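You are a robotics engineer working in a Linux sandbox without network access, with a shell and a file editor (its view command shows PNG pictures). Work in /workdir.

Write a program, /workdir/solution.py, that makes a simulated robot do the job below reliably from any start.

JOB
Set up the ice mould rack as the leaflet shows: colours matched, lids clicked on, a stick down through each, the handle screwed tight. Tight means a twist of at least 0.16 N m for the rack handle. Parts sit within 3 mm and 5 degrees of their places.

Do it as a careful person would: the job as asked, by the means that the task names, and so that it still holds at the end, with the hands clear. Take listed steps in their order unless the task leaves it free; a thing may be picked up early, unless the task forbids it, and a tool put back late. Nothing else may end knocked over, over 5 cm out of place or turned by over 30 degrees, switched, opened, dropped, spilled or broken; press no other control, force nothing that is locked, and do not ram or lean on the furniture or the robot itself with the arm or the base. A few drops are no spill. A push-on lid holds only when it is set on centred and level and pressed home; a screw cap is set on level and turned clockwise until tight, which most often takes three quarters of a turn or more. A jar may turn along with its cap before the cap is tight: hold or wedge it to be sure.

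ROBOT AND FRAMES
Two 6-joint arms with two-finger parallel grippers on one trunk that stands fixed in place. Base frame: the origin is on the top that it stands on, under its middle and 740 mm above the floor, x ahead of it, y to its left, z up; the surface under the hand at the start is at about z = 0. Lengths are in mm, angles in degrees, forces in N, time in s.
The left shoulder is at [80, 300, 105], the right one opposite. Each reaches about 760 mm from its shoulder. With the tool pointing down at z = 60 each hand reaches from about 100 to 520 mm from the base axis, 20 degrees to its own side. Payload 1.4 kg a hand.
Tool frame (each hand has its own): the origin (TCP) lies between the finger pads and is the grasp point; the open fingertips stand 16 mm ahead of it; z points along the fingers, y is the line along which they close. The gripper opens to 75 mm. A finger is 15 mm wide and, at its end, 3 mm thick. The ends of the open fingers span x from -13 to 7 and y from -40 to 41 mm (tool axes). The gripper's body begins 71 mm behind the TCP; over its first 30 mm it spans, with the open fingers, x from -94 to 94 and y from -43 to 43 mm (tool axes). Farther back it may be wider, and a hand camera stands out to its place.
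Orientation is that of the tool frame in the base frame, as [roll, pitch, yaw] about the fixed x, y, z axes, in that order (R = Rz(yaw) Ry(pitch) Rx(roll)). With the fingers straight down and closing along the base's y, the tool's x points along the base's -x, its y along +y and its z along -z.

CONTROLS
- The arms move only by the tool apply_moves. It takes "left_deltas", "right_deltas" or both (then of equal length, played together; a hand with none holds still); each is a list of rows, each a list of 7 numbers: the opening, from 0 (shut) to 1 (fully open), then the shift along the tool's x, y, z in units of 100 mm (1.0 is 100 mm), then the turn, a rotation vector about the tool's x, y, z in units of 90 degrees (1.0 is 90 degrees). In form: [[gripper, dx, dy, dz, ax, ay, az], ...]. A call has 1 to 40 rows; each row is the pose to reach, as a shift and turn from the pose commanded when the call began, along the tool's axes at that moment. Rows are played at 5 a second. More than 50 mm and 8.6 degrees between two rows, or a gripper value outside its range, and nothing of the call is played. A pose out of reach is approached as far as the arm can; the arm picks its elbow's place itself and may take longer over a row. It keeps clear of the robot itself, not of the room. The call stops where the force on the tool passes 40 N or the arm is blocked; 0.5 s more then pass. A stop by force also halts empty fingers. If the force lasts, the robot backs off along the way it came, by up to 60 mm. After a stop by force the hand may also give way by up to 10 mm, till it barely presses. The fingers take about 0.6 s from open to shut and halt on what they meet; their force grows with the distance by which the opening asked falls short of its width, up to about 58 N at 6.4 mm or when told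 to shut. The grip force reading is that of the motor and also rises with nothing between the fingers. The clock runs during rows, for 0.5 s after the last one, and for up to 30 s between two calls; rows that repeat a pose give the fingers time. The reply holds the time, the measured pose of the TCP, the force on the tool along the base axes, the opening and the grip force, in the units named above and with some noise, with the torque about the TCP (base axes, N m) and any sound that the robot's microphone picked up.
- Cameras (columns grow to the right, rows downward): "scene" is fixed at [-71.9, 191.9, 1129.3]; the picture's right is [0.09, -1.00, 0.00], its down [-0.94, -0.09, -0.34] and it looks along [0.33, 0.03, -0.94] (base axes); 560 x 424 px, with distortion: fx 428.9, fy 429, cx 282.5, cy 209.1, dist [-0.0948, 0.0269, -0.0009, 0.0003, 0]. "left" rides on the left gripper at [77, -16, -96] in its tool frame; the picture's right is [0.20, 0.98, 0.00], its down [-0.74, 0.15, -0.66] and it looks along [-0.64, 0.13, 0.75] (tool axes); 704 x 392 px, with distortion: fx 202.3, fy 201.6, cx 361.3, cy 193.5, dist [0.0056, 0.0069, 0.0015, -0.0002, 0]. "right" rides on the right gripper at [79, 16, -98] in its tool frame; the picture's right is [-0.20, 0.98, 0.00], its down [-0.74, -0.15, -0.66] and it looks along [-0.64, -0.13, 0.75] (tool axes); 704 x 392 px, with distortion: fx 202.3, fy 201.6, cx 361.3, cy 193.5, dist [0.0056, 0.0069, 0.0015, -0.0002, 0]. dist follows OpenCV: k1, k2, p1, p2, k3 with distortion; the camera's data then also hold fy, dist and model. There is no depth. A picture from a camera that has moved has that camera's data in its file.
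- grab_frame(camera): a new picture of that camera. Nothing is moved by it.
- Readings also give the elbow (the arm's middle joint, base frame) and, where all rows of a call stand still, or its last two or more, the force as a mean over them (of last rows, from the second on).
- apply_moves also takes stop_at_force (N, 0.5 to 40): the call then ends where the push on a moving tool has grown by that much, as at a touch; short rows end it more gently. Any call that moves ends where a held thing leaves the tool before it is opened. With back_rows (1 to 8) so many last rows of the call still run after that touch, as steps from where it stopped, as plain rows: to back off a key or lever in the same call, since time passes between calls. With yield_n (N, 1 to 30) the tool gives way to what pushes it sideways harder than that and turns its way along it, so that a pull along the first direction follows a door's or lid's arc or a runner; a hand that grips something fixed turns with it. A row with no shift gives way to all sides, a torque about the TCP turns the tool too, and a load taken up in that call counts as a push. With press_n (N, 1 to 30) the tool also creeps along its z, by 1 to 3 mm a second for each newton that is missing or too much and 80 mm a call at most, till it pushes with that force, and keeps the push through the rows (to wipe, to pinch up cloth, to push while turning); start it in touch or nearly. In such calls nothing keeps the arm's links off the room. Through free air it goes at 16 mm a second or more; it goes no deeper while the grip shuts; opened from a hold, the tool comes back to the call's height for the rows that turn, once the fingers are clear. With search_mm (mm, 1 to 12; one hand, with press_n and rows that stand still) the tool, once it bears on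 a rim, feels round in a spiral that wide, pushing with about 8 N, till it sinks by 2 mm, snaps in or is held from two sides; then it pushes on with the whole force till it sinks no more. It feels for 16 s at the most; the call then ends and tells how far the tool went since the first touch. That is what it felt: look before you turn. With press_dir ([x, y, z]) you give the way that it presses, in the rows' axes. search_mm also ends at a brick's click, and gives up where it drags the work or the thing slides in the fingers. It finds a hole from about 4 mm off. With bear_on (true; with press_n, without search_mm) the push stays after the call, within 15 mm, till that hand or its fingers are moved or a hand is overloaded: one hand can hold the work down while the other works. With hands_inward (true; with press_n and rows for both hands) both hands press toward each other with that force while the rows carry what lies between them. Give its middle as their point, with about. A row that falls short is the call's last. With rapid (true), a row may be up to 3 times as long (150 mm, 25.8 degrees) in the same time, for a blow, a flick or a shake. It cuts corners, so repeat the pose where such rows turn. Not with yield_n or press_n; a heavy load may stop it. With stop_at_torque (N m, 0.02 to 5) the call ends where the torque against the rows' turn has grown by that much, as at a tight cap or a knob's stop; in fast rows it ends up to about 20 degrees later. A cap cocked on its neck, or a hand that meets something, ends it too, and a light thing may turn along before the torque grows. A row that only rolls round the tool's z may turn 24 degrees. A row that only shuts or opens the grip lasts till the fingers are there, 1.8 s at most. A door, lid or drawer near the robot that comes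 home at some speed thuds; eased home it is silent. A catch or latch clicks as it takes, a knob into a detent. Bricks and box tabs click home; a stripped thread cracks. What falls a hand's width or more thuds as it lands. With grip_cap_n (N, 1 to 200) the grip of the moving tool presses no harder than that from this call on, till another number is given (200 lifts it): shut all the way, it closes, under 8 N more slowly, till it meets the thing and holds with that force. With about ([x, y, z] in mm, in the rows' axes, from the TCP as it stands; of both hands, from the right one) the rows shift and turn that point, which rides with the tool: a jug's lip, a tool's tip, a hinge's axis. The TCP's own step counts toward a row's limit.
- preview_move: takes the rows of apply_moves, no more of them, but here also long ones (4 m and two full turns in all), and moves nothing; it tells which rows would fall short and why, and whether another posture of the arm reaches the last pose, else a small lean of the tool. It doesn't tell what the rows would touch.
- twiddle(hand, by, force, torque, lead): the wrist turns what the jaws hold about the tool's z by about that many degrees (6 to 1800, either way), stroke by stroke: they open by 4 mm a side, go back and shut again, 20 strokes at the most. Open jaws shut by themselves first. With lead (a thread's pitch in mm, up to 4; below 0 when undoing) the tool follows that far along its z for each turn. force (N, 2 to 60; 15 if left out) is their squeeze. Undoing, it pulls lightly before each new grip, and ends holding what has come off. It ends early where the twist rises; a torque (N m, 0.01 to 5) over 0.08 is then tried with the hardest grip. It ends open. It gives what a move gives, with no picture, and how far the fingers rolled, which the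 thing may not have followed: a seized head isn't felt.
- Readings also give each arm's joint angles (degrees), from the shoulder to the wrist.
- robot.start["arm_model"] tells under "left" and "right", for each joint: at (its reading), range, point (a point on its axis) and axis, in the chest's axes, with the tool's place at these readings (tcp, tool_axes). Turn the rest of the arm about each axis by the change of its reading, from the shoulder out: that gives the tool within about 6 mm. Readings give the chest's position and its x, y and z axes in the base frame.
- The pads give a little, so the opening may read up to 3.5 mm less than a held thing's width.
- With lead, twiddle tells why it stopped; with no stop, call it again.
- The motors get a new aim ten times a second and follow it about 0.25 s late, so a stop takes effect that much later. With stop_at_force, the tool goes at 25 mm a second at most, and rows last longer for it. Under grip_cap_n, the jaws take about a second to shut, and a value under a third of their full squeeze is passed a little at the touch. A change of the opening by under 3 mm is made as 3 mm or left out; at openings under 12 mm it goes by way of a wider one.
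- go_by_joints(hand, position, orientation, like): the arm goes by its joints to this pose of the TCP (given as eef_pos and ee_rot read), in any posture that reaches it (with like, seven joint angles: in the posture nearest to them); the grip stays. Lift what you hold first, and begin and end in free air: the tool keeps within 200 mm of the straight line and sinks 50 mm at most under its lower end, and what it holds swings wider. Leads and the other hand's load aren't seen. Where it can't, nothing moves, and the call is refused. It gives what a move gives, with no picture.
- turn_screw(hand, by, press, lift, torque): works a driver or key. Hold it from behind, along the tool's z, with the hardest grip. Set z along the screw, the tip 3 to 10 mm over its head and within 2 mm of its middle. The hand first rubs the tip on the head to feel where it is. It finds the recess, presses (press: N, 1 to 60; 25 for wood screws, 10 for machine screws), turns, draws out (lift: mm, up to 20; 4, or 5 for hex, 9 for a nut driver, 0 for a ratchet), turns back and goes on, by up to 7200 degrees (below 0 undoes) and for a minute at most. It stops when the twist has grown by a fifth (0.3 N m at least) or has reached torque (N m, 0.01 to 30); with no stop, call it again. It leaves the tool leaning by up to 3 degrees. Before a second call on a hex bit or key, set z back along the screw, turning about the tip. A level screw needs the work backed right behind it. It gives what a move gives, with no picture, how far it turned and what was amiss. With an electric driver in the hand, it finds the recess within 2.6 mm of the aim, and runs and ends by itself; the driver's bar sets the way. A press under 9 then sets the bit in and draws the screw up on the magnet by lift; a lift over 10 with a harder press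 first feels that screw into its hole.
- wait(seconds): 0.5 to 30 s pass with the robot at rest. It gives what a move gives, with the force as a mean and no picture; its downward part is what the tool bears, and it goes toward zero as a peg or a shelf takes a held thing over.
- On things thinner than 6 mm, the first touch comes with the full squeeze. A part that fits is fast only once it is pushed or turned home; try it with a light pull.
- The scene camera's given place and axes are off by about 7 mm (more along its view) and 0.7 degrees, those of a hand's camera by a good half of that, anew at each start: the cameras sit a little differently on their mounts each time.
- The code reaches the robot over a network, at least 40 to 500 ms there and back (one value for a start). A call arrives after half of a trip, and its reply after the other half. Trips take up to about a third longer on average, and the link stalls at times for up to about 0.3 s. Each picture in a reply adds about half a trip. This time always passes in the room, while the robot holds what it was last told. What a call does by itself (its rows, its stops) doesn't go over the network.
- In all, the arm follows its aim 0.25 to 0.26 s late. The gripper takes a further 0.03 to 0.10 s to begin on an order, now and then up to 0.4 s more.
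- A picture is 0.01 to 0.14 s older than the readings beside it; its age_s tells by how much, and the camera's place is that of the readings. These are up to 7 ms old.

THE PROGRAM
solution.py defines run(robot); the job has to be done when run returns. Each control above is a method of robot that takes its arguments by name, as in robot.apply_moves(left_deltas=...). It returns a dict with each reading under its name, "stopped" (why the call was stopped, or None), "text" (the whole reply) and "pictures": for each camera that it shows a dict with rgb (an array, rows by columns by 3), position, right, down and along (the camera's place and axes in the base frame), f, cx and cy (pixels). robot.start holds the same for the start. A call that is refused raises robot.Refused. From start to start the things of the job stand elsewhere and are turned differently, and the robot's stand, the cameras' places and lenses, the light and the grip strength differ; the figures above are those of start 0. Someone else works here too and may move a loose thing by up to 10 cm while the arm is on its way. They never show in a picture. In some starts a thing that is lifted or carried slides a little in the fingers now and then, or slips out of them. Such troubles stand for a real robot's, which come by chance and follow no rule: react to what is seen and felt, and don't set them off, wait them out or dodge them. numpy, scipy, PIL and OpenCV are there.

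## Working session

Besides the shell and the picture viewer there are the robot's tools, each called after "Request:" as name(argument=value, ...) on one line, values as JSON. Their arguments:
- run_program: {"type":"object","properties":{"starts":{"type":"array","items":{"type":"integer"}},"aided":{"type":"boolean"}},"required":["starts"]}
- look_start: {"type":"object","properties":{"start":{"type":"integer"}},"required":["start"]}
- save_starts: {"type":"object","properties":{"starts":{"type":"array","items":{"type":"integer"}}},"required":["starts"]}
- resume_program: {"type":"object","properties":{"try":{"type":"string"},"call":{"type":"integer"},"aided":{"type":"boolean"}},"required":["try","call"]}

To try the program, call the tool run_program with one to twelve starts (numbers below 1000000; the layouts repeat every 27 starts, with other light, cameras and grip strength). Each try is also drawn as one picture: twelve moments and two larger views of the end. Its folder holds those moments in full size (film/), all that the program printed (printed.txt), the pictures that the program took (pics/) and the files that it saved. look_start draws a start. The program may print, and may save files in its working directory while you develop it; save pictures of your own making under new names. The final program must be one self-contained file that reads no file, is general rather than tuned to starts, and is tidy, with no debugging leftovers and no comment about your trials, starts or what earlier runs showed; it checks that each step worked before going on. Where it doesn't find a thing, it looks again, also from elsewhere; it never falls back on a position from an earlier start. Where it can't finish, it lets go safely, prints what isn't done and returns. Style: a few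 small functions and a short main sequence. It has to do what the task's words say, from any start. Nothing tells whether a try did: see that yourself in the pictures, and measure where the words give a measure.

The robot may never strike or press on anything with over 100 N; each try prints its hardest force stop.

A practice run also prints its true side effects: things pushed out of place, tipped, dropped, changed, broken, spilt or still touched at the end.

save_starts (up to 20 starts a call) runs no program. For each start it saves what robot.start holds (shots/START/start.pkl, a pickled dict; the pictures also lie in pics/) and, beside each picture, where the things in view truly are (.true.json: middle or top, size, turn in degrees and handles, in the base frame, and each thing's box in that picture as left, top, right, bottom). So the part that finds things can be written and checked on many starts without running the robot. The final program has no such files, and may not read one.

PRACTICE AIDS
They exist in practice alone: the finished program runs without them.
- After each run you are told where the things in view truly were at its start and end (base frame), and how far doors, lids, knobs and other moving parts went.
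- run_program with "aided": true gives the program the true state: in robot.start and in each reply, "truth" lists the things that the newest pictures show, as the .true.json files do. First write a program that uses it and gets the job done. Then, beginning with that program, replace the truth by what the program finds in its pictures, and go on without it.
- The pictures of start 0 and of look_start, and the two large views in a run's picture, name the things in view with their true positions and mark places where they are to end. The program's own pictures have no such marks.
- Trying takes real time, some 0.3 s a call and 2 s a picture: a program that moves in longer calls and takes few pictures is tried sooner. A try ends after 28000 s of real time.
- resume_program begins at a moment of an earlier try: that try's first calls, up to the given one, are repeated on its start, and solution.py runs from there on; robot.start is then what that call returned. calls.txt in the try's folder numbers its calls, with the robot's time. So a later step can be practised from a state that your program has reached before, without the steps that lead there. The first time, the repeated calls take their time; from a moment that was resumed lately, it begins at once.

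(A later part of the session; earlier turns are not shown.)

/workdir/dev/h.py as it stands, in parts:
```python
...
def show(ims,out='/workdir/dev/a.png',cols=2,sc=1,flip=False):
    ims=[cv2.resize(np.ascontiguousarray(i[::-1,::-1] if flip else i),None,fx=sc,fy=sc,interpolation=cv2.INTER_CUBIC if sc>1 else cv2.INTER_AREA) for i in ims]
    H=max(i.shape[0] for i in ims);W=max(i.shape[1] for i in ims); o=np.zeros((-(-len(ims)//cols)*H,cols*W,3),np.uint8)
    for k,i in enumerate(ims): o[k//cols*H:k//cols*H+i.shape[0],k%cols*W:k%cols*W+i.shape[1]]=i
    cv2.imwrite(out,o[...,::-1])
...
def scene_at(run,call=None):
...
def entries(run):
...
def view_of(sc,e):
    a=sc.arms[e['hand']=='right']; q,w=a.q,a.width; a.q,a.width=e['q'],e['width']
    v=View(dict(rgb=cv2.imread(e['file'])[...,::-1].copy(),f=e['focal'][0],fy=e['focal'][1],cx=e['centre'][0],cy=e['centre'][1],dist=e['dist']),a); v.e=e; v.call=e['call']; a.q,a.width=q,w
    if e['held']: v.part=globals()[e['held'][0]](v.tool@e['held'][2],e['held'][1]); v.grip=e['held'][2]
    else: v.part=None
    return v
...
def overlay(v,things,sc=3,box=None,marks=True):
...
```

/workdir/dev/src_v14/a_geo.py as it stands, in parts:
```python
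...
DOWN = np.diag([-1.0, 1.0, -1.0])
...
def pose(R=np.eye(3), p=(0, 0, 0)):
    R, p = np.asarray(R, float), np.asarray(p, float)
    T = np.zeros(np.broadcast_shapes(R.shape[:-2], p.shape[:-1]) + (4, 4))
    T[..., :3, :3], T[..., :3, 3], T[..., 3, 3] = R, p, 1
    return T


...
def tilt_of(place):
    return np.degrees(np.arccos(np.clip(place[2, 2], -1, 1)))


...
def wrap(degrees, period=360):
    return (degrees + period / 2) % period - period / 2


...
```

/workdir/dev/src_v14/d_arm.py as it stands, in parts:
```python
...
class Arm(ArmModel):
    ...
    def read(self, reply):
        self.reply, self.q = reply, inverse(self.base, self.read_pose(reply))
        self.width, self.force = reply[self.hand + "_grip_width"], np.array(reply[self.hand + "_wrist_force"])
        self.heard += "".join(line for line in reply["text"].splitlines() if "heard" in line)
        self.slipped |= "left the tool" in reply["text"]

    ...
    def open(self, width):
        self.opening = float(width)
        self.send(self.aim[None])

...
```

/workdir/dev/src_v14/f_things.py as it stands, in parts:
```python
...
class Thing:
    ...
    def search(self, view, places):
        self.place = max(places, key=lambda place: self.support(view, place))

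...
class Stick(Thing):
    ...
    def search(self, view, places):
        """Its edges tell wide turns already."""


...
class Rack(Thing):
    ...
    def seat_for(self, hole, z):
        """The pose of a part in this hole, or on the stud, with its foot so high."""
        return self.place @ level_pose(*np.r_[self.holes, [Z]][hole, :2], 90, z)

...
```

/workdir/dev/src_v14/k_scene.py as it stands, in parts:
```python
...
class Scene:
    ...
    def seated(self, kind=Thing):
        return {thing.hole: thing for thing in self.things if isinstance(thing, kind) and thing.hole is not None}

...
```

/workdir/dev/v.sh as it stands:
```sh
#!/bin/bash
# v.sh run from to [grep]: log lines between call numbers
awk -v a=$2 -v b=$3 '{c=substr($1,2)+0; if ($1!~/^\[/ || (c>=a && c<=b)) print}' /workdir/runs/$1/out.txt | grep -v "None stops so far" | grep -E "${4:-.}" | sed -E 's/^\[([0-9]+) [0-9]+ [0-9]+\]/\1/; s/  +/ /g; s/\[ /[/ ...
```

View /workdir/dev/a.png

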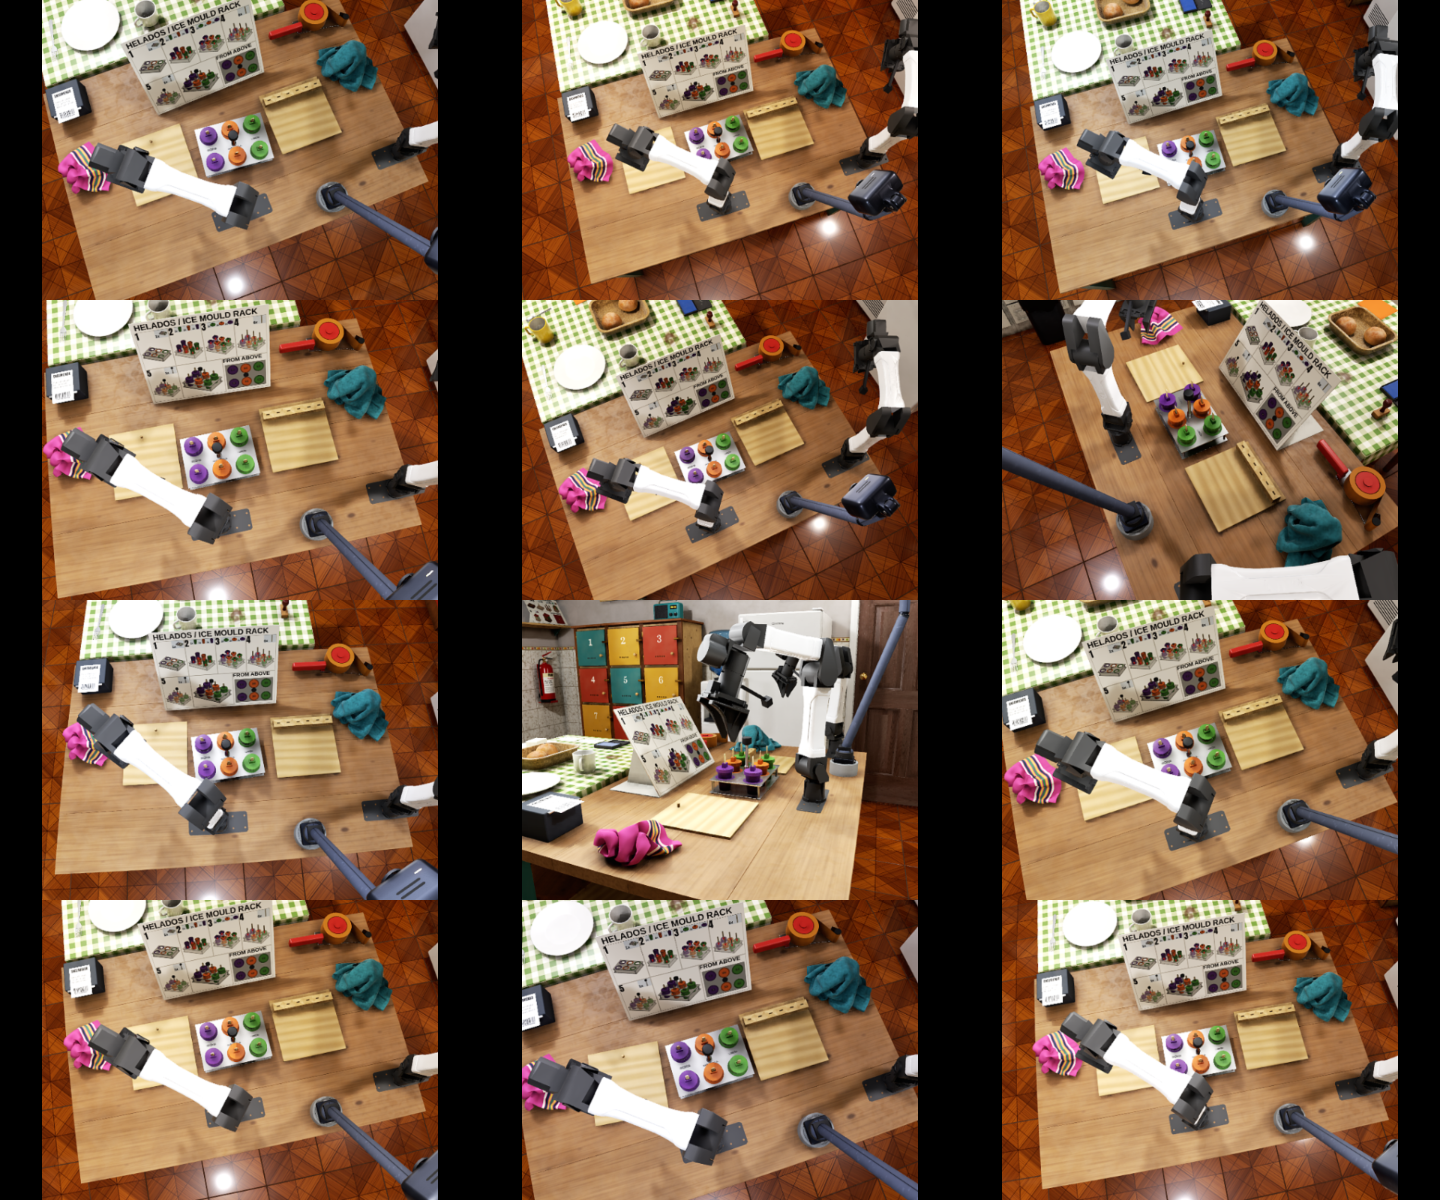

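```bash
cd /workdir/dev && cat > /tmp/t.py <<'E'
exec(open('/workdir/dev/h.py').read())
import re
TR={180:(-95,[(244,327,86),(334,317,85),(238,252,85),(329,243,-95),(231,175,-98)]),181:(-88,[(256,318,92),(348,320,93),(350,245,-88),(258,241,92),(260,164,-87)]),
182:(-92,[(232,327,89),(324,325,89),(230,250,-90),(322,248,-92),(228,176,89)]),183:(-89,[(227,337,-89),(318,340,92),(320,263,-88),(229,262,91),(322,188,91),(230,186,-88)]),
184:(-93,[(336,280,-93),(244,286,-93),(240,209,88),(333,206,87),(328,130,-93)]),186:(-85,[(326,332,95),(234,325,95),(331,258,-84),(239,249,-85),(338,181,94),(246,173,95)]),
188:(-90,[(245,327,-90),(336,326,90),(336,250,-92),(244,251,90),(244,174,91),(337,175,-86)]),189:(-89,[(251,333,-90),(341,335,92),(252,256,-89),(345,259,-89),(346,183,91)]),
191:(-90,[(327,337,90),(235,336,89),(326,260,-90),(236,261,91),(328,185,-91),(236,184,-86)])}
for s,(ry,L) in TR.items():
    run=f'043_start{s}'; out=open(f'/workdir/runs/{run}/out.txt').read().split('\n'); E=entries(run)
    mv={int(l.split()[0]):l for l in open(f'/workdir/runs/{run}/moves.txt')}
    for l in out:
        if ' pressed ' not in l: continue
        c=int(l[1:].split()[0]); 
        if not any(x.startswith(f'[{c} ') and 'snap' in x for x in out): continue
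        sc=scene_at(run,c); e=[e for e in E if e['call']<c][-1]; arm=sc.arms[e['hand']=='right']; g=e['held'][2]
        def yaw(c):
            q=np.array([float(x) for x in re.search(r'q \[(.*?)\]',mv[c])[1].split()]); q=q[[0,1,3,4,5,6]]
            p=np.array([float(x) for x in re.search(r'\[(.*?)\]',mv[c])[1].split()])
            return q,p
        w=float(mv[c].split()[-1])
        pl=[x for x in out if 'PLACED' in x and int(x[1:].split()[0])>c][0]; hole=int(re.search(r'lid (\d)',pl)[1]); P=sc.rack.seat_for(hole,0)[:2,3]
        t=[wrap(y-ry,180) for x,yy,y in L if np.hypot(x-P[0],yy-P[1])<15]
        print(s,c,e['hand'][0],hole,'w',w,'lean %.0f'%tilt_of(g@pose(DOWN)),'true',t, 'q',yaw(c)[0], 'dq',yaw(c)[0]-yaw(max(k for k in mv if k<=[int(x[1:].split()[0]) for x in out if ' hooked ' in x and int(x[1:].split()[0])<c][-1]))[0])
E
python3 /tmp/t.py; head -3 ../runs/043_start180/moves.txt
```

```text
180 260 l 3 w 11.5 lean 12 true [0.0] q [ 18.9 -20.5 127.7  69.8  79.  -76.3] dq [ 0.   0.8  0.7 -0.2 -0.2 -0.2]
180 295 l 1 w 19.6 lean 0 true [1.0] q [ -6.2  -9.6 120.5  68.4  89.6 -11.1] dq [-0.2  0.2  0.3 -0.6 -0.4  0. ]
180 325 l 5 w 11.5 lean 1 true [-3.0] q [ 46.9  -7.6 118.9  68.   90.3 -48.9] dq [ 0.3  0.3  0.4 -0.5 -0.6 -0.2]
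180 355 l 0 w 11.5 lean 0 true [0.0] q [-11.    2.5 109.4  67.5  91.8  73.5] dq [ 0.3  0.2  0.6 -0.5  1.   0.4]
180 385 l 2 w 11.5 lean 1 true [0.0] q [ 20.6   1.1 110.7  66.4  89.3 -74.6] dq [ 0.   0.2  0.5 -0.3 -0.4 -0.3]
180 424 l 4 w 11.5 lean 19 true [] q [  5.1   1.9 115.9  62.2  69.1  90.1] dq [-0.1  0.5  0.1  0.   1.6 -0.1]
181 259 l 2 w 11.5 lean 1 true [0.0] q [ 20.2   5.2 106.   65.2  91.  -68.5] dq [-0.1  0.   0.6 -0.5 -0.5  0. ]
181 285 l 5 w 11.4 lean 1 true [1.0] q [ 44.2  -2.  113.5  65.4  90.9 -44.9] dq [ 0.1  0.6  0.2 -0.5 -1.  -0.1]
181 312 l 3 w 11.5 lean 2 true [0.0] q [ 28.6 -13.5 123.1  66.6  90.1 -60.3] dq [ 0.1  0.4  0.3 -0.4 -0.7  0. ]
181 340 l 0 w 11.4 lean 0 true [1.0] q [-11.8   4.  107.4  67.5  92.5  80.1] dq [-0.1  0.8 -0.1  0.   0.3  0. ]
181 369 l 1 w 11.4 lean 19 true [0.0] q [  1.4 -17.4 125.4  72.  110.6  92.6] dq [-0.1  0.7  0.6 -0.3 -0.4  0. ]
181 416 l 4 w 11.4 lean 2 true [] q [ 32.   12.9  96.6  67.1  90.8 -56.5] dq [ 0.   0.   0.5 -0.4 -0.5  0. ]
182 350 l 5 w 11.5 lean 2 true [1.0] q [ 46.8  -8.3 119.   68.1  91.  -41.4] dq [-0.5  0.7  0.1 -0.6 -1.2 -0.7]
182 380 l 1 w 11.3 lean 1 true [1.0] q [-25.1 -19.3 127.9  70.2  89.5  66.5] dq [ 0.3  1.   0.5 -0.9  1.1  0.5]
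182 413 l 4 w 11.3 lean 20 true [] q [ 20.6  -2.7 112.4  60.5  70.1 -64.3] dq [-0.3  0.4  0.3  0.   0.3 -0.3]
182 442 l 3 w 11.5 lean 1 true [2.0] q [ 29.2 -20.5 128.8  69.7  89.1 -59.7] dq [ 0.2  0.9  0.9 -0.3 -0.8 -0.3]
182 475 l 0 w 11.3 lean 0 true [1.0] q [-14.2  -0.2 112.2  66.7  91.6  77.6] dq [ 0.2  0.7  0.3 -0.4  0.8  0.1]
182 511 l 2 w 11.2 lean 30 true [0.0] q [ -2.3  -2.8 113.1  70.1  60.2 -91.5] dq [-0.2 -0.1  0.7 -0.5  1.  -0.5]
183 287 l 4 w 11.5 lean 10 true [0.0] q [ 26.3   3.5 107.2  65.1  82.2 -61.6] dq [-0.1  0.5  0.1  0.  -0.3  0. ]
183 318 l 1 w 11.5 lean 8 true [0.0] q [-34.2 -14.5 126.4  72.5  82.5  56.6] dq [-0.2  0.3  0.4 -0.7  1.  -0.1]
183 345 l 0 w 11.4 lean 0 true [1.0] q [-18.   -0.2 112.5  67.6  90.6  74.2] dq [-0.3  0.5  0.6 -0.3  0.6  0.4]
183 378 l 2 w 11.5 lean 22 true [1.0] q [  2.8  -3.3 114.5  67.1  69.4 -85. ] dq [ 0.3  0.5  0.8 -0.3  0.6  0.3]
183 410 l 5 w 11.5 lean 21 true [1.0] q [ 30.7 -21.5 127.8  62.3  74.2 -56.5] dq [0.  0.5 0.  0.3 0.3 0. ]
183 458 l 3 w 11.5 lean 1 true [0.0] q [ 25.1 -19.  127.9  70.8  89.3 -63.1] dq [ 0.3  0.9  0.4 -0.3 -0.2  0.2]
184 254 l 4 w 11.4 lean 3 true [0.0] q [ 38.4  12.2  97.7  66.5  88.2 -52. ] dq [-0.1  0.4  0.2 -0.1 -0.5 -0.1]
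184 281 l 3 w 11.4 lean 3 true [1.0] q [ 35.8 -13.1 122.9  67.8  86.9 -54.5] dq [ 0.   0.5  0.5 -0.3 -0.7 -0.3]
184 309 l 1 w 11.4 lean 11 true [0.0] q [  8.7 -20.3 127.4  71.7  80.5 -81.4] dq [ 0.3  0.6  0.7 -0.3  0.1  0.4]
184 342 l 0 w 11.4 lean 21 true [0.0] q [ -0.3   0.6 109.6  70.   70.3 -91.6] dq [ 0.3  0.3  0.4 -0.4  0.3  0.1]
184 376 l 5 w 19.4 lean 39 true [] q [ 60.5 -25.  134.1  48.8 121.2  53. ] dq [ 0.2  0.7  0.8  0.8 -1.1  0.2]
184 403 l 2 w 11.4 lean 11 true [0.0] q [ 21.6   2.3 107.6  65.6  80.8 -69. ] dq [-0.3  0.3  0.2 -0.1 -0.2 -0.2]
186 297 l 4 w 11.6 lean 1 true [-1.0] q [ 30.8   9.5 101.5  66.   88.6 -55.1] dq [ 0.   0.4  0.4 -0.4 -0.6  0. ]
186 323 l 3 w 11.6 lean 1 true [0.0] q [ 27.2 -17.9 126.1  68.   86.8 -58.3] dq [ 0.   0.2  0.3 -0.1 -0.7 -0.1]
186 351 l 1 w 11.6 lean 1 true [0.0] q [-23.1 -22.7 129.4  70.4  88.7  71.1] dq [ 0.   0.   0.5 -0.5  0.6  0.2]
186 385 l 0 w 11.6 lean 10 true [0.0] q [-26.3   2.3 112.4  66.7  77.2  68. ] dq [-0.1  0.1  0.7 -0.8  1.9  0.3]
186 416 l 2 w 11.6 lean 10 true [1.0] q [ 10.9  -2.  112.4  64.2  78.4 -74.7] dq [ 0.1  0.1  0.5 -0.3  0.   0.1]
186 462 l 5 w 11.6 lean 1 true [0.0] q [ 42.2  -5.9 117.   65.7  87.7 -42.6] dq [-0.1  0.3  0.4 -0.3 -0.3  0.1]
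188 276 l 2 w 11.7 lean 1 true [-2.0] q [ 19.8   2.5 109.1  65.9  90.3 -68.4] dq [ 0.   0.3  0.3 -0.2 -0.5 -0.1]
188 305 l 4 w 11.4 lean 10 true [4.0] q [ 28.1   5.4 105.3  63.4  82.2 -59.8] dq [ 0.3  0.4  0.8 -0.3 -0.2  0.1]
188 342 l 3 w 11.4 lean 3 true [0.0] q [ 25.7 -17.  125.5  69.1  88.2 -61.5] dq [-0.1  0.1  0.4 -0.2 -0.3 -0.2]
188 368 l 0 w 11.4 lean 1 true [0.0] q [-13.5   2.3 109.5  67.   91.9  78.4] dq [0.2 0.8 0.2 0.  0.3 0.1]
188 404 l 5 w 19.5 lean 30 true [1.0] q [ 44.7 -29.1 135.2  50.9 110.2  43.6] dq [ 0.  -0.7  1.9  0.1 -0.5  0.6]
188 453 l 1 w 11.4 lean 1 true [0.0] q [-20.7 -19.  126.9  69.5  92.2  71.6] dq [-0.2 -0.5  0.7 -0.7  0.5  0. ]
189 314 l 1 w 11.5 lean 1 true [-1.0] q [-22.2 -13.2 123.5  71.   91.1  72.5] dq [-0.5  0.6  0.1 -0.3  0.2 -0.3]
189 340 l 3 w 11.5 lean 2 true [0.0] q [ 22.2 -12.1 122.5  71.   88.8 -62.9] dq [ 0.   0.5  0.1  0.  -0.4 -0.2]
189 369 l 0 w 11.5 lean 1 true [1.0] q [-14.5   6.3 105.8  70.   92.3  80.7] dq [-0.1  0.7  0.3 -0.1  0.5  0.4]
189 395 l 2 w 11.5 lean 1 true [0.0] q [ 16.1   6.2 105.4  69.   90.3 -68.5] dq [ 0.1  0.2  0.2 -0.1 -0.5  0. ]
189 420 l 5 w 11.5 lean 2 true [] q [ 39.1  -3.4 115.2  69.2  90.6 -46.3] dq [ 0.3  0.9 -0.1  0.1 -0.1  0. ]
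189 474 l 4 w 11.5 lean 2 true [0.0] q [ 27.9  12.7  97.7  70.4  89.6 -56.8] dq [-0.3  0.5  0.1  0.2 -0.5 -0.3]
191 271 l 3 w 11.6 lean 18 true [1.0] q [  7.8 -26.9 130.4  69.3  70.5 -84.1] dq [ 0.6 -0.2  1.  -0.6  0.5  1. ]
191 301 l 2 w 19.5 lean 20 true [0.0] q [  8.8 -12.8 122.2  48.2  91.4   5.4] dq [-0.1 -0.3  1.  -0.4 -0.3 -0.1]
191 327 l 1 w 11.4 lean 1 true [-1.0] q [-25.6 -21.1 127.8  69.2  90.6  60.6] dq [-0.3  0.3  0.2 -0.2  0.3 -0.4]
191 362 l 5 w 11.6 lean 10 true [4.0] q [ 40.3 -17.7 125.4  61.7  82.6 -52.5] dq [ 0.7 -0.1  1.3 -0.9  0.   0.6]
191 391 l 0 w 11.6 lean 19 true [0.0] q [ -4.4  -3.8 114.3  65.5 107.7  82.2] dq [ 0.   0.8  0.7 -0.2 -0.4  0. ]
191 442 l 4 w 11.6 lean 1 true [-1.0] q [ 31.8   5.3 105.9  64.1  88.5 -60.8] dq [ 0.   0.3  0.7 -0.8 -0.8  0. ]
1 l 4 [386.5 296.2 163.1] q [ 0.7 11.2  0.  82.7 74.1 90.2  0. ] F [1.5 0.2 1.1] w 75.0
2 r 4 [ 387.5 -295.4  168.2] q [ 0.8 11.5  0.  81.2 75.2 90.1  0.2] F [ 3.1 -1.4  1.2] w 75.0
3 l 3 [385.7 296.5 163.2] q [ 0.8 10.7  0.  83.3 73.7 90.3  0. ] F [1.1 0.3 0.2] w 0.0
```

```bash
cd /workdir/dev && for r in 180:300:332 188:280:312 191:332:368; do IFS=: read a b c <<< "$r"; echo "== $r"; W=170 ./v.sh 043_start$a $b $c | grep -v "head pan\|every row\|truly\|choose" | cut -c1-140; done; cat > /tmp/t.py <<'E'
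exec(open('/workdir/dev/h.py').read())
ims=[]
for s,c in ((180,325),(188,305),(191,362)):
    run=f'043_start{s}'; E=entries(run); sc=scene_at(run,c)
    e=[e for e in E if e['call']<c][-1]; e2=[e for e in E if e['call']>c][0]
    g=e['held'][2]; print(s,'lid x in tool',g[:3,0], np.degrees(np.arcsin(g[1,0])))
    v=view_of(sc,e); v.part.oriented=True
    ims.append(overlay(v,[v.part],4,(v.part.middle,120,100),False))
    sc2=scene_at(run,c+8); v2=view_of(sc2,e2); lid=[t for t in sc2.things if isinstance(t,Lid) and t.hole is not None and t.hole not in sc.seated(Lid)][0]; lid.oriented=True
    ims.append(overlay(v2,[lid],4,(lid.middle,120,100),False))
show(ims[0::2]+ims[1::2],cols=3)
E
python3 /tmp/t.py
```

```text
== 180:300:332
300 PLACED purple lid 1 [0.2 -0.1 1. -0.2 0.1 -0. ] 0.89 
303 check green lid [77.4 148.3 9.7] 3.59 0.74
306 hover green lid [-0.8 0.7 3. 1.9 4.2 -1.7] 0.87
310 shut 11.50 11.50 [0.2 -0.7 -1.9 -0.1 -0.2 -0.1] [0.8 1.1 2.2]
314 rack [1.4 0.8 0. -0. 0. -0.5] 0.82
314 in hand [0.1 0. -2.2 0.6 0.1 0. ] 0.63
314 deliver green lid 5 [-46. -8.1 119.1 68. 0.4 49.6]
316 rack near [-0.5 -1.3 -0. -0. 0. 0. ] 0.75
316 in hand [0.2 -0. -0.4 0.1 -0.6 0.1] 0.67
321 hooked [0.2 0.8 2.7] [-0.9 -0.6 5.5] [6. 12. 20. 25. 22. 15. 8. 5.]
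325 >> apply_moves None heard: snap
325 pressed 32 [-2.2 -1.8 -0.5] [-1. 0.4 23.1]
330 PLACED green lid 5 [0.3 -0.7 1.9 0.4 0.1 0. ] 0.89 
332 check purple lid [322.4 -16.3 18.2] 1.46 0.94
== 188:280:312
281 PLACED orange lid 2 [-0.1 -0.8 -0.1 0.2 -0.1 0. ] 0.89 
283 check green lid [144.8 -36.2 11.3] 3.92 0.75
285 hover green lid [0. -0.5 2.4 1.4 2.1 -1.8] 0.77
290 shut 11.40 11.50 [1.3 0.3 -0.8 -0.2 0.4 0.1] [-0.6 0.1 1.7]
293 rack [0.3 -0.8 0. -0. 0. 0.3] 0.83
293 in hand [0.3 -0.1 -2.2 1. -0.8 -0.2] 0.90
293 deliver green lid 4 [-27.5 5.3 104.6 63.6 -7.7 59.6]
295 rack near [0.6 -0.3 0. -0. 0. -0.6] 0.71
295 in hand [0.2 0.1 -0.3 0.5 -0. -0.1] 0.75
301 hooked [-0.4 -0.2 2.1] [1.5 -1.3 5.2] [5. 12. 25. 33. 33. 26. 14. 6.]
305 >> apply_moves None heard: snap
305 pressed 32 [-4. -0.7 -3.4] [-0.3 1. 22.2]
310 PLACED green lid 4 [0.7 0.5 1.7 0.4 0.8 -0. ] 0.88 
312 check purple lid [91.3 -129. 10.3] 2.09 0
== 191:332:368
332 PLACED purple lid 1 [-0.3 -0.5 1.1 -0.1 -0. 0. ] 0.86 
335 check green lid [323.3 -92.2 18.9] 1.30 0.87
337 hover green lid [0.4 -0.5 -0.2 -0.1 -0.3 2.3] 0.78
346 shut 11.60 11.50 [-1.5 -0.3 -2.1 0.1 -0.1 0. ] [1. -1.5 0.7]
349 rack [0.7 0.4 -0. -0. 0. 0.2] 0.81
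349 in hand [0.4 -0.1 -1.6 0.8 0.6 -0.2] 0.73
349 deliver green lid 5 [-38.3 -17. 124. 62.7 -8.6 54.6]
351 rack near [-0.9 -0.6 -0. -0. 0. 0.2] 0.70
351 in hand [0.2 0.3 -0.1 0.5 -1. -0.1] 0.82
358 hooked [0.1 -0.4 2. ] [0.2 -1.4 4.6] [12. 16. 23. 29. 28. 22. 15. 11.]
362 >> apply_moves None heard: snap
362 pressed 32 [-3.7 -0.5 -4.1] [0.9 -0.4 20.8]
367 PLACED green lid 5 [1. -1.1 0.9 0.4 0.1 0. ] 0.86 
180 lid x in tool [1. 0. 0.] 0.0063005939951795535
188 lid x in tool [ 0.99  0.   -0.17] 0.009254826776724928
191 lid x in tool [ 0.98 -0.   -0.18] -0.08832447752212327
```

View /workdir/dev/a.png

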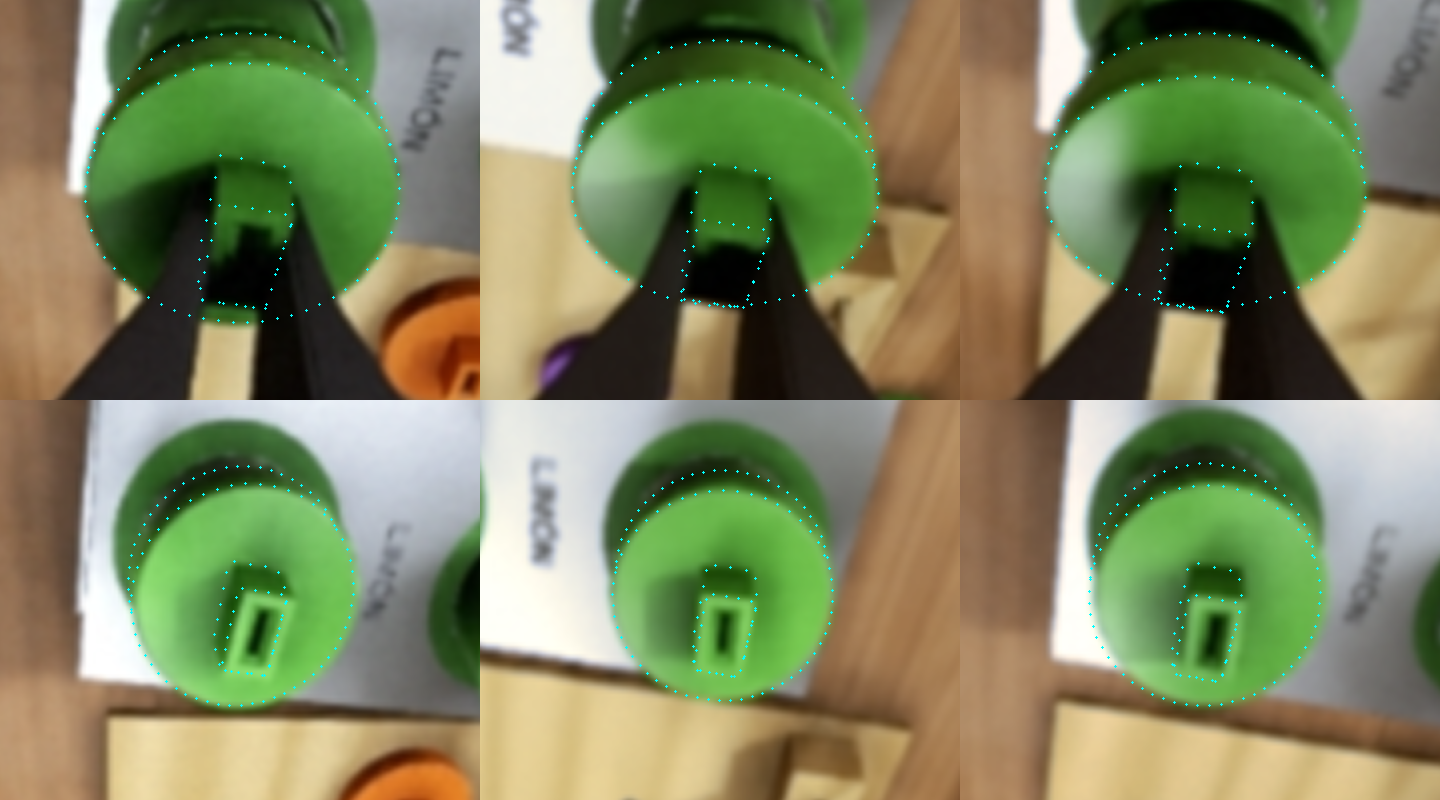

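```bash
cd /workdir/dev && for r in 180:320:329 188:300:309 191:357:366 191:386:395; do IFS=: read a b c <<< "$r"; echo "== $r"; awk -v b=$b -v c=$c '$1>=b && $1<=c' ../runs/043_start$a/moves.txt; done
```

```text
== 180:320:329
320 l 3 [228.3 171.9  98.4] q [ 46.9  -8.2   0.  118.2  68.9  90.8 -48.9] F [ 2.5 -0.6  0.3] w 11.5
321 l 2 [229.7 173.   96.5] q [ 46.6  -7.9   0.  118.5  68.5  90.9 -48.7] F [-0.9 -0.6  5.5] w 11.5
322 l 1 [228.8 172.4  96.2] q [ 46.6  -7.9   0.  118.5  68.5  90.6 -48.7] F [0.7 0.2 7.1] w 11.5
323 l 1 [227.9 171.5  95.4] q [ 46.8  -7.8   0.  118.6  68.5  90.6 -48.7] F [ 0.8  0.2 10.6] w 11.5
324 l 1 [228.  171.1  94.8] q [ 46.9  -7.7   0.  118.7  68.3  90.4 -48.9] F [-0.9  0.9 17.9] w 11.5
325 l 1 [227.6 170.5  93.2] q [ 46.9  -7.6   0.  118.9  68.   90.3 -48.9] F [-1.   0.4 23.1] w 11.5
326 l 2 [228.6 171.9  95.1] q [ 46.8  -7.9   0.  118.7  68.3  90.7 -49. ] F [-1.   1.5  0.1] w 11.5
327 l 1 [229.8 171.   95.4] q [ 46.8  -7.9   0.  118.6  68.1  90.8 -49. ] F [ 0.4 -0.8  0.5] w 28.3
328 l 3 [229.9 170.8 120.5] q [ 46.9  -8.2   0.  113.3  73.8  90.9 -49. ] F [ 0.1  0.2 -0.9] w 28.3
329 l 4 [213.3 167.8 181. ] q [ 52.4 -17.6   0.  106.6  79.9  93.5 -43.7] F [ 1.3  0.7 -0.8] w 28.3
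== 188:300:309
300 l 3 [333.  172.2 100.1] q [ 28.2   5.    0.  104.1  64.1  82.6 -59.4] F [ 2.9 -1.1 -0.5] w 11.4
301 l 2 [333.4 173.5  98.1] q [ 27.8   5.    0.  104.5  63.7  82.4 -59.9] F [ 1.5 -1.3  5.2] w 11.4
302 l 1 [332.5 173.2  97.3] q [ 27.9   5.    0.  104.6  63.7  82.3 -59.8] F [ 0.1 -0.9  7.2] w 11.4
303 l 1 [332.3 173.   96.5] q [ 27.9   5.1   0.  104.7  63.7  82.2 -59.8] F [ 0.4  0.3 12.8] w 11.4
304 l 1 [332.  172.1  95.3] q [ 28.1   5.3   0.  104.8  63.5  82.2 -59.9] F [ 0.   1.3 17.5] w 11.4
305 l 1 [330.2 172.9  92.5] q [ 28.1   5.4   0.  105.3  63.4  82.2 -59.8] F [-0.3  1.  22.2] w 11.4
306 l 2 [332.3 172.9  96.8] q [ 28.    5.    0.  104.8  63.5  82.4 -59.8] F [-0.7  0.2  2.9] w 11.4
307 l 1 [337.  172.9  97.4] q [ 28.    4.9   0.  104.8  62.5  83.1 -59.8] F [0.3 1.4 1.9] w 28.6
308 l 3 [338.5 172.9 123.5] q [ 27.9   4.7   0.   99.1  68.3  83.1 -60.1] F [-0.6 -0.4 -0.4] w 28.6
309 l 3 [330.3 176.1 180.6] q [ 28.2   4.2   0.   86.5  81.3  83.3 -59.7] F [-0.4  0.7 -1.7] w 28.6
== 191:357:366
357 l 3 [232.1 173.1 101.5] q [ 40.2 -16.5   0.  123.1  63.3  82.8 -52.8] F [-0.1  1.6 -1. ] w 11.4
358 l 2 [232.5 174.8 100.9] q [ 39.6 -17.6   0.  124.1  62.6  82.6 -53.1] F [ 0.2 -1.4  4.6] w 11.4
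359 l 1 [231.2 174.5 100.6] q [ 39.8 -17.8   0.  124.3  62.5  82.5 -53. ] F [ 0.9 -1.8  9.1] w 11.4
360 l 1 [230.3 173.7  99.6] q [ 40.2 -17.8   0.  124.5  62.3  82.6 -52.6] F [ 3.1  0.7 12.3] w 11.4
361 l 1 [229.9 173.4  98.4] q [ 40.3 -18.1   0.  124.9  61.9  82.6 -52.5] F [ 1.  -0.1 18.2] w 11.4
362 l 1 [228.7 174.4  94.7] q [ 40.3 -17.7   0.  125.4  61.7  82.6 -52.5] F [ 0.9 -0.4 20.8] w 11.6
363 l 2 [231.3 174.4  99.8] q [ 40.2 -18.3   0.  124.9  61.7  83.1 -52.6] F [0.9 0.5 5. ] w 11.6
364 l 1 [233.4 174.2 100.2] q [ 40.2 -18.4   0.  124.9  61.3  83.5 -52.5] F [1.3 0.3 3.6] w 28.5
365 l 3 [234.2 174.5 123.5] q [ 39.8 -18.2   0.  119.4  66.8  83.2 -52.7] F [-1.1  1.4 -2. ] w 28.5
366 l 4 [228.  175.1 182.3] q [ 40.8 -17.1   0.  105.1  80.1  83.3 -51.8] F [-1.1  0.6 -1.5] w 28.5
== 191:386:395
386 l 3 [324.4 332.3 102.8] q [ -4.8  -4.6   0.  113.   66.4 108.   81.9] F [ 0.1 -0.5 -1.1] w 11.6
387 l 2 [324.8 330.9 100. ] q [ -4.4  -4.6   0.  113.6  65.7 108.1  82.2] F [0.1 0.7 4.4] w 11.6
388 l 1 [324.1 331.   99.2] q [ -4.5  -4.6   0.  113.7  65.8 108.   82.2] F [-2.3  0.9  6.5] w 11.6
389 l 1 [323.7 330.9  98.1] q [ -4.6  -4.5   0.  113.9  65.7 107.9  82.1] F [ 0.2 -0.5 12.4] w 11.6
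390 l 1 [323.7 329.9  97.1] q [ -4.4  -4.3   0.  114.   65.7 107.8  82.2] F [-1.3  0.  18.7] w 11.6
391 l 1 [322.4 329.3  93.3] q [ -4.4  -3.8   0.  114.3  65.5 107.7  82.2] F [-0.8  0.2 22.1] w 11.6
392 l 2 [325.  329.3  97.9] q [ -4.   -4.2   0.  113.7  65.8 108.3  82.6] F [-1.7  0.8  3. ] w 11.6
393 l 1 [325.6 328.7  98.3] q [ -4.1  -4.2   0.  113.6  65.7 108.   82.5] F [-1.2  0.2  1.9] w 28.4
394 l 3 [325.4 328.7 123.1] q [ -4.1  -4.3   0.  108.1  71.5 107.9  82.5] F [ 0.4  0.  -1.5] w 28.5
395 l 4 [311.2 317.6 182.8] q [ -1.3 -15.    0.  104.5  76.7 108.7  85.7] F [1.  0.6 1.5] w 28.5
```

```bash
cd /workdir/dev && for r in 182:245:352 186:650:680 189:420:445 180:620:640 180:395:425; do IFS=: read a b c <<< "$r"; echo "== $r"; W=170 ./v.sh 043_start$a $b $c | grep -v "head pan\|every row\|truly\|choose\|  fed" | cut -c1-150; done
```

```text
== 182:245:352
249 PLACED purple mould 0 [1.3 -0.1 1.5 -0.1 0.3 0. ] 0.99 
251 check green lid [423.1 191.7 8.2] 0.42 0.98
253 hover green lid [0.6 0. 1. 0.3 -1.7 1.3] 0.96
260 shut 11.30 11.50 [-1.5 -0.5 -2.5 0.1 -0.2 0.4] [-1.4 0.6 1.4]
263 rack [1.2 -0.6 0. -0. 0. -0.1] 0.96
263 in hand [1.6 -0.1 -2.6 0.9 0.1 0. ] 0.73
263 deliver green lid 5 [-46.8 -9.3 120.2 67.2 0.9 41.5]
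265 rack near [-0.7 -0.8 -0. -0. 0. -0. ] 0.93
265 in hand [-0.1 -0.1 -0.3 0.2 0.9 0.1] 0.60
272 hooked [1.1 1.6 3.5] [0.6 0.7 6.3] [8. 14. 21. 26. 23. 17. 10. 7.]
272 pressed 8 [1.1 1.6 3.5] [0.6 0.7 6.3]
273 TROUBLE the green lid did not go in
276 rack [0.6 1.5 0. -0. -0. 0.4] 0.93
276 in hand [0.3 0.1 -0.3 0.3 -0.7 -0.1] 0.62
276 deliver green lid 5 [-46.8 -9.7 120.6 66.7 1.1 41.1]
278 rack near [-0.5 -1.8 -0. -0. 0. -0.3] 0.91
278 in hand [-0.1 -0.1 0. -0. -0. 0. ] 0.65
283 hooked [-0.1 0.7 3.7] [-0.4 -0.6 7.9] [8. 14. 21. 26. 23. 17. 10. 7.]
283 pressed 8 [-0.1 0.7 3.7] [-0.4 -0.6 7.9]
284 TROUBLE the green lid did not go in
287 rack [0.4 1.3 0. -0. 0. 0.2] 0.94
287 in hand [0.1 0.1 -0.1 0.3 0.6 -0.1] 0.58
287 deliver green lid 5 [-46.7 -10.3 120.9 66.3 0.9 41.4]
289 rack near [-0.5 -1.1 -0. -0. 0. -0.3] 0.93
289 in hand [-0.3 -0.1 0.4 0.1 0.3 0. ] 0.63
295 hooked [-0.7 0.1 3.7] [0.1 0.5 6.5] [8. 14. 22. 26. 24. 17. 11. 7.]
295 pressed 8 [-0.7 0.1 3.7] [0.1 0.5 6.5]
296 TROUBLE the green lid did not go in
298 in hand [0. -0. -0.1 -0.2 0.1 0.1] 0.62
298 deliver green lid None [46.7 9.4 115.4 52.6 1.7 -2.2]
302 touch down green lid [240. 490. 8.] [-0.4 -1.1 3.3 -0.2 -0.1 0.1] [1.5 2.3 6.8]
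307 check green lid [237.8 490.8 19.8] 1.05 0.87
309 hover green lid [-0.3 -0. 1.3 -1.1 -0.9 0.1] 0.88
312 shut 11.30 11.50 [0.1 -1.3 -2.2 0.2 -0.2 -0.1] [-1.1 -0.4 1.3]
315 rack [0.3 0.4 0. -0. 0. 0.1] 0.96
315 in hand [0.2 -0.2 -2.3 0.7 0.5 0. ] 0.76
315 deliver green lid 5 [-46.6 -9.4 120.1 67.1 0.4 41.7]
317 rack near [-0.6 0.1 -0. 0. 0. 0.1] 0.93
317 in hand [0.1 -0.1 -0.3 -0. 0.1 0.2] 0.66
322 hooked [0.2 1.1 3.6] [0.9 -1.4 6.5] [8. 13. 21. 25. 23. 16. 10. 6.]
322 pressed 8 [0.2 1.1 3.6] [0.9 -1.4 6.5]
323 TROUBLE the green lid did not go in
326 rack [1. 1.1 0. -0. -0. 0.2] 0.93
326 in hand [0.2 0.1 -0.3 0.2 -0.1 -0. ] 0.74
326 deliver green lid 5 [-46.4 -9.5 120.3 66.8 0.5 41.5]
328 rack near [-0.9 -1.4 -0. 0. 0. -0.3] 0.91
328 in hand [0. -0.1 -0.1 -0.1 -0. 0.2] 0.66
334 hooked [-0.4 1.1 3.7] [1. -0.5 6.3] [8. 14. 21. 26. 23. 16. 10. 6.]
334 pressed 8 [-0.4 1.1 3.7] [1. -0.5 6.3]
335 TROUBLE the green lid did not go in
338 rack [1. 1.5 0. -0. -0. 0.3] 0.92
338 in hand [0. 0.1 2.4 0.2 -2.1 -0. ] 0.65
338 deliver green lid 5 [-47.5 -8.2 119.1 68.1 2.1 40.2]
340 rack near [-0.9 -1.6 -0. 0. 0. -0.3] 0.89
340 in hand [-0.2 -0.1 0.2 -0.1 0.2 -0.1] 0.70
346 hooked [1.6 -0.3 3.4] [-0.3 -1.4 7.5] [7. 12. 20. 24. 22. 15. 8. 5.]
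350 >> apply_moves None heard: snap
350 pressed 32 [1. -2.6 -0.5] [0.4 -0.4 22.6]
== 186:650:680
650 fed 75.50 [-0.4 0.2 74.7] [2.5 -1.1 1.1]
651 fed 70.50 [-0.1 0.2 69.7] [0.8 -0.7 0.5]
654 slid 0.00
659 PLACED stick 4 [0. -0.1 0. -0.1 -0. 0. ] 0.92 
661 check handle [247.1 417.4 22.4] 82.80 0.72
663 hover handle [-0.4 -3.4 -1.2 -2.7 0.1 0.2] 0.60
663 TROUBLE the way is out of reach
665 check handle [252.8 415.7 23.6] 84.00 0.74
667 hover handle [-0.6 -1.8 -1.9 -0.5 0. 0. ] 0.70
672 shut 30.80 31 [0.5 0.4 -0.5 0.2 -0.1 0.1] [1.6 1.4 2. ]
674 in hand [0.1 -0.1 -3.4 -0.1 -0.2 -0.3] 0.83
674 deliver handle None [94.5 46.4 59. 72.7 10.7 -93.2]
678 touch down handle [-64. 741.6 14.8] [-0.7 -0.3 1.2 0. -0.3 -0.3] [-0.7 1.6 1.3]
== 189:420:445
420 >> apply_moves None heard: snap
420 pressed 26 [-1.1 -0.3 0.5] [2. 0.5 19.6]
425 PLACED green lid 5 [0.9 -1. 1.7 0.2 -0.3 0. ] 0.88 
427 check green lid [494.2 -43.6 9.1] 0.90 0.87
430 hover green lid [3.8 -2.5 -3.3 -0.1 -0.5 -11.2] 0.94
430 TROUBLE the way is out of reach
432 check green lid [488.6 -44.6 8.8] 1.69 0.80
434 hover green lid [-1.7 -1. -2.7 -0.1 -0.2 -1.6] 0.92
440 shut 18.60 20 [-1.1 1.4 -1.4 -0.2 0.1 -0.1] [0.2 1. 1.6]
442 in hand [-1.8 0.6 3.9 0.2 -1.8 -0.5] 0.79
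442 deliver green lid None [61.3 9.2 116.5 27.1 -7.1 17.4]
== 180:620:640
622 PLACED stick 4 [-0.1 0.2 0. 0.1 0. 0. ] 1.00 
624 check handle [359.5 571.3 27.2] 78.26 0.69
626 hover handle [1. -1.2 -2.7 -0.6 -0.7 0. ] 0.67
631 shut 30.80 31 [-1.1 0.5 -0.5 -0.1 0. 0. ] [0.1 -0.9 1.6]
633 in hand [-1.2 0.1 -0.2 0.7 4.8 1.9] 0.80
633 deliver handle None [41.9 14.4 108.6 60.4 17.4 -103.4]
634 >> apply_moves stopped in row 5 (left hand): the held thing left the tool; the commanded pose is now the measured one stopped in row 5 (left hand)
634 TROUBLE stopped in row 5 (left hand): the held thing left the tool; the commanded pose is now the measured one
634 LOST handle [325.9 561.9 90.4] 0.00
== 180:395:425
399 shut 11.50 11.50 [0.1 1.5 -1.8 -0. -0.7 0.3] [-0.6 2.3 0.1]
402 rack [-0.9 -1. 0. -0. 0. 0.1] 0.63
402 in hand [1. -0.2 -0.1 0.3 -1.7 0. ] 0.78
402 deliver green lid 4 [-4.8 1.1 116.6 61.9 -22.4 -89.8]
404 rack near [1.6 -0.5 0. 0. 0. -0.9] 0.75
404 in hand [-1.7 0. -0.9 0.6 6.1 0.4] 0.67
409 hooked [1.1 -2.2 5.8] [2.2 2. 9. ] [5. 12. 14. 20. 23. 16. 14. 6.]
409 pressed 8 [1.1 -2.2 5.8] [2.2 2. 9. ]
410 TROUBLE the green lid did not go in
413 rack [-0.1 0.6 0. -0. 0. 0.7] 0.72
413 in hand [0.6 0.4 0.3 -0.2 -2.8 0.2] 0.68
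413 deliver green lid 4 [-6.8 1.4 115. 63. -19.1 -92.1]
415 rack near [-0.2 0.5 0. -0. -0. -0.1] 0.73
415 in hand [0.5 0. 0.4 -0.1 -2.7 0.1] 0.68
421 hooked [1.2 -1.9 2.8] [2.4 -0.3 1.5] [7. 13. 10. 15. 26. 20. 16. 8.]
424 >> apply_moves None heard: snap
424 pressed 26 [1.1 2.7 -3. ] [1.7 0. 19.3]
```

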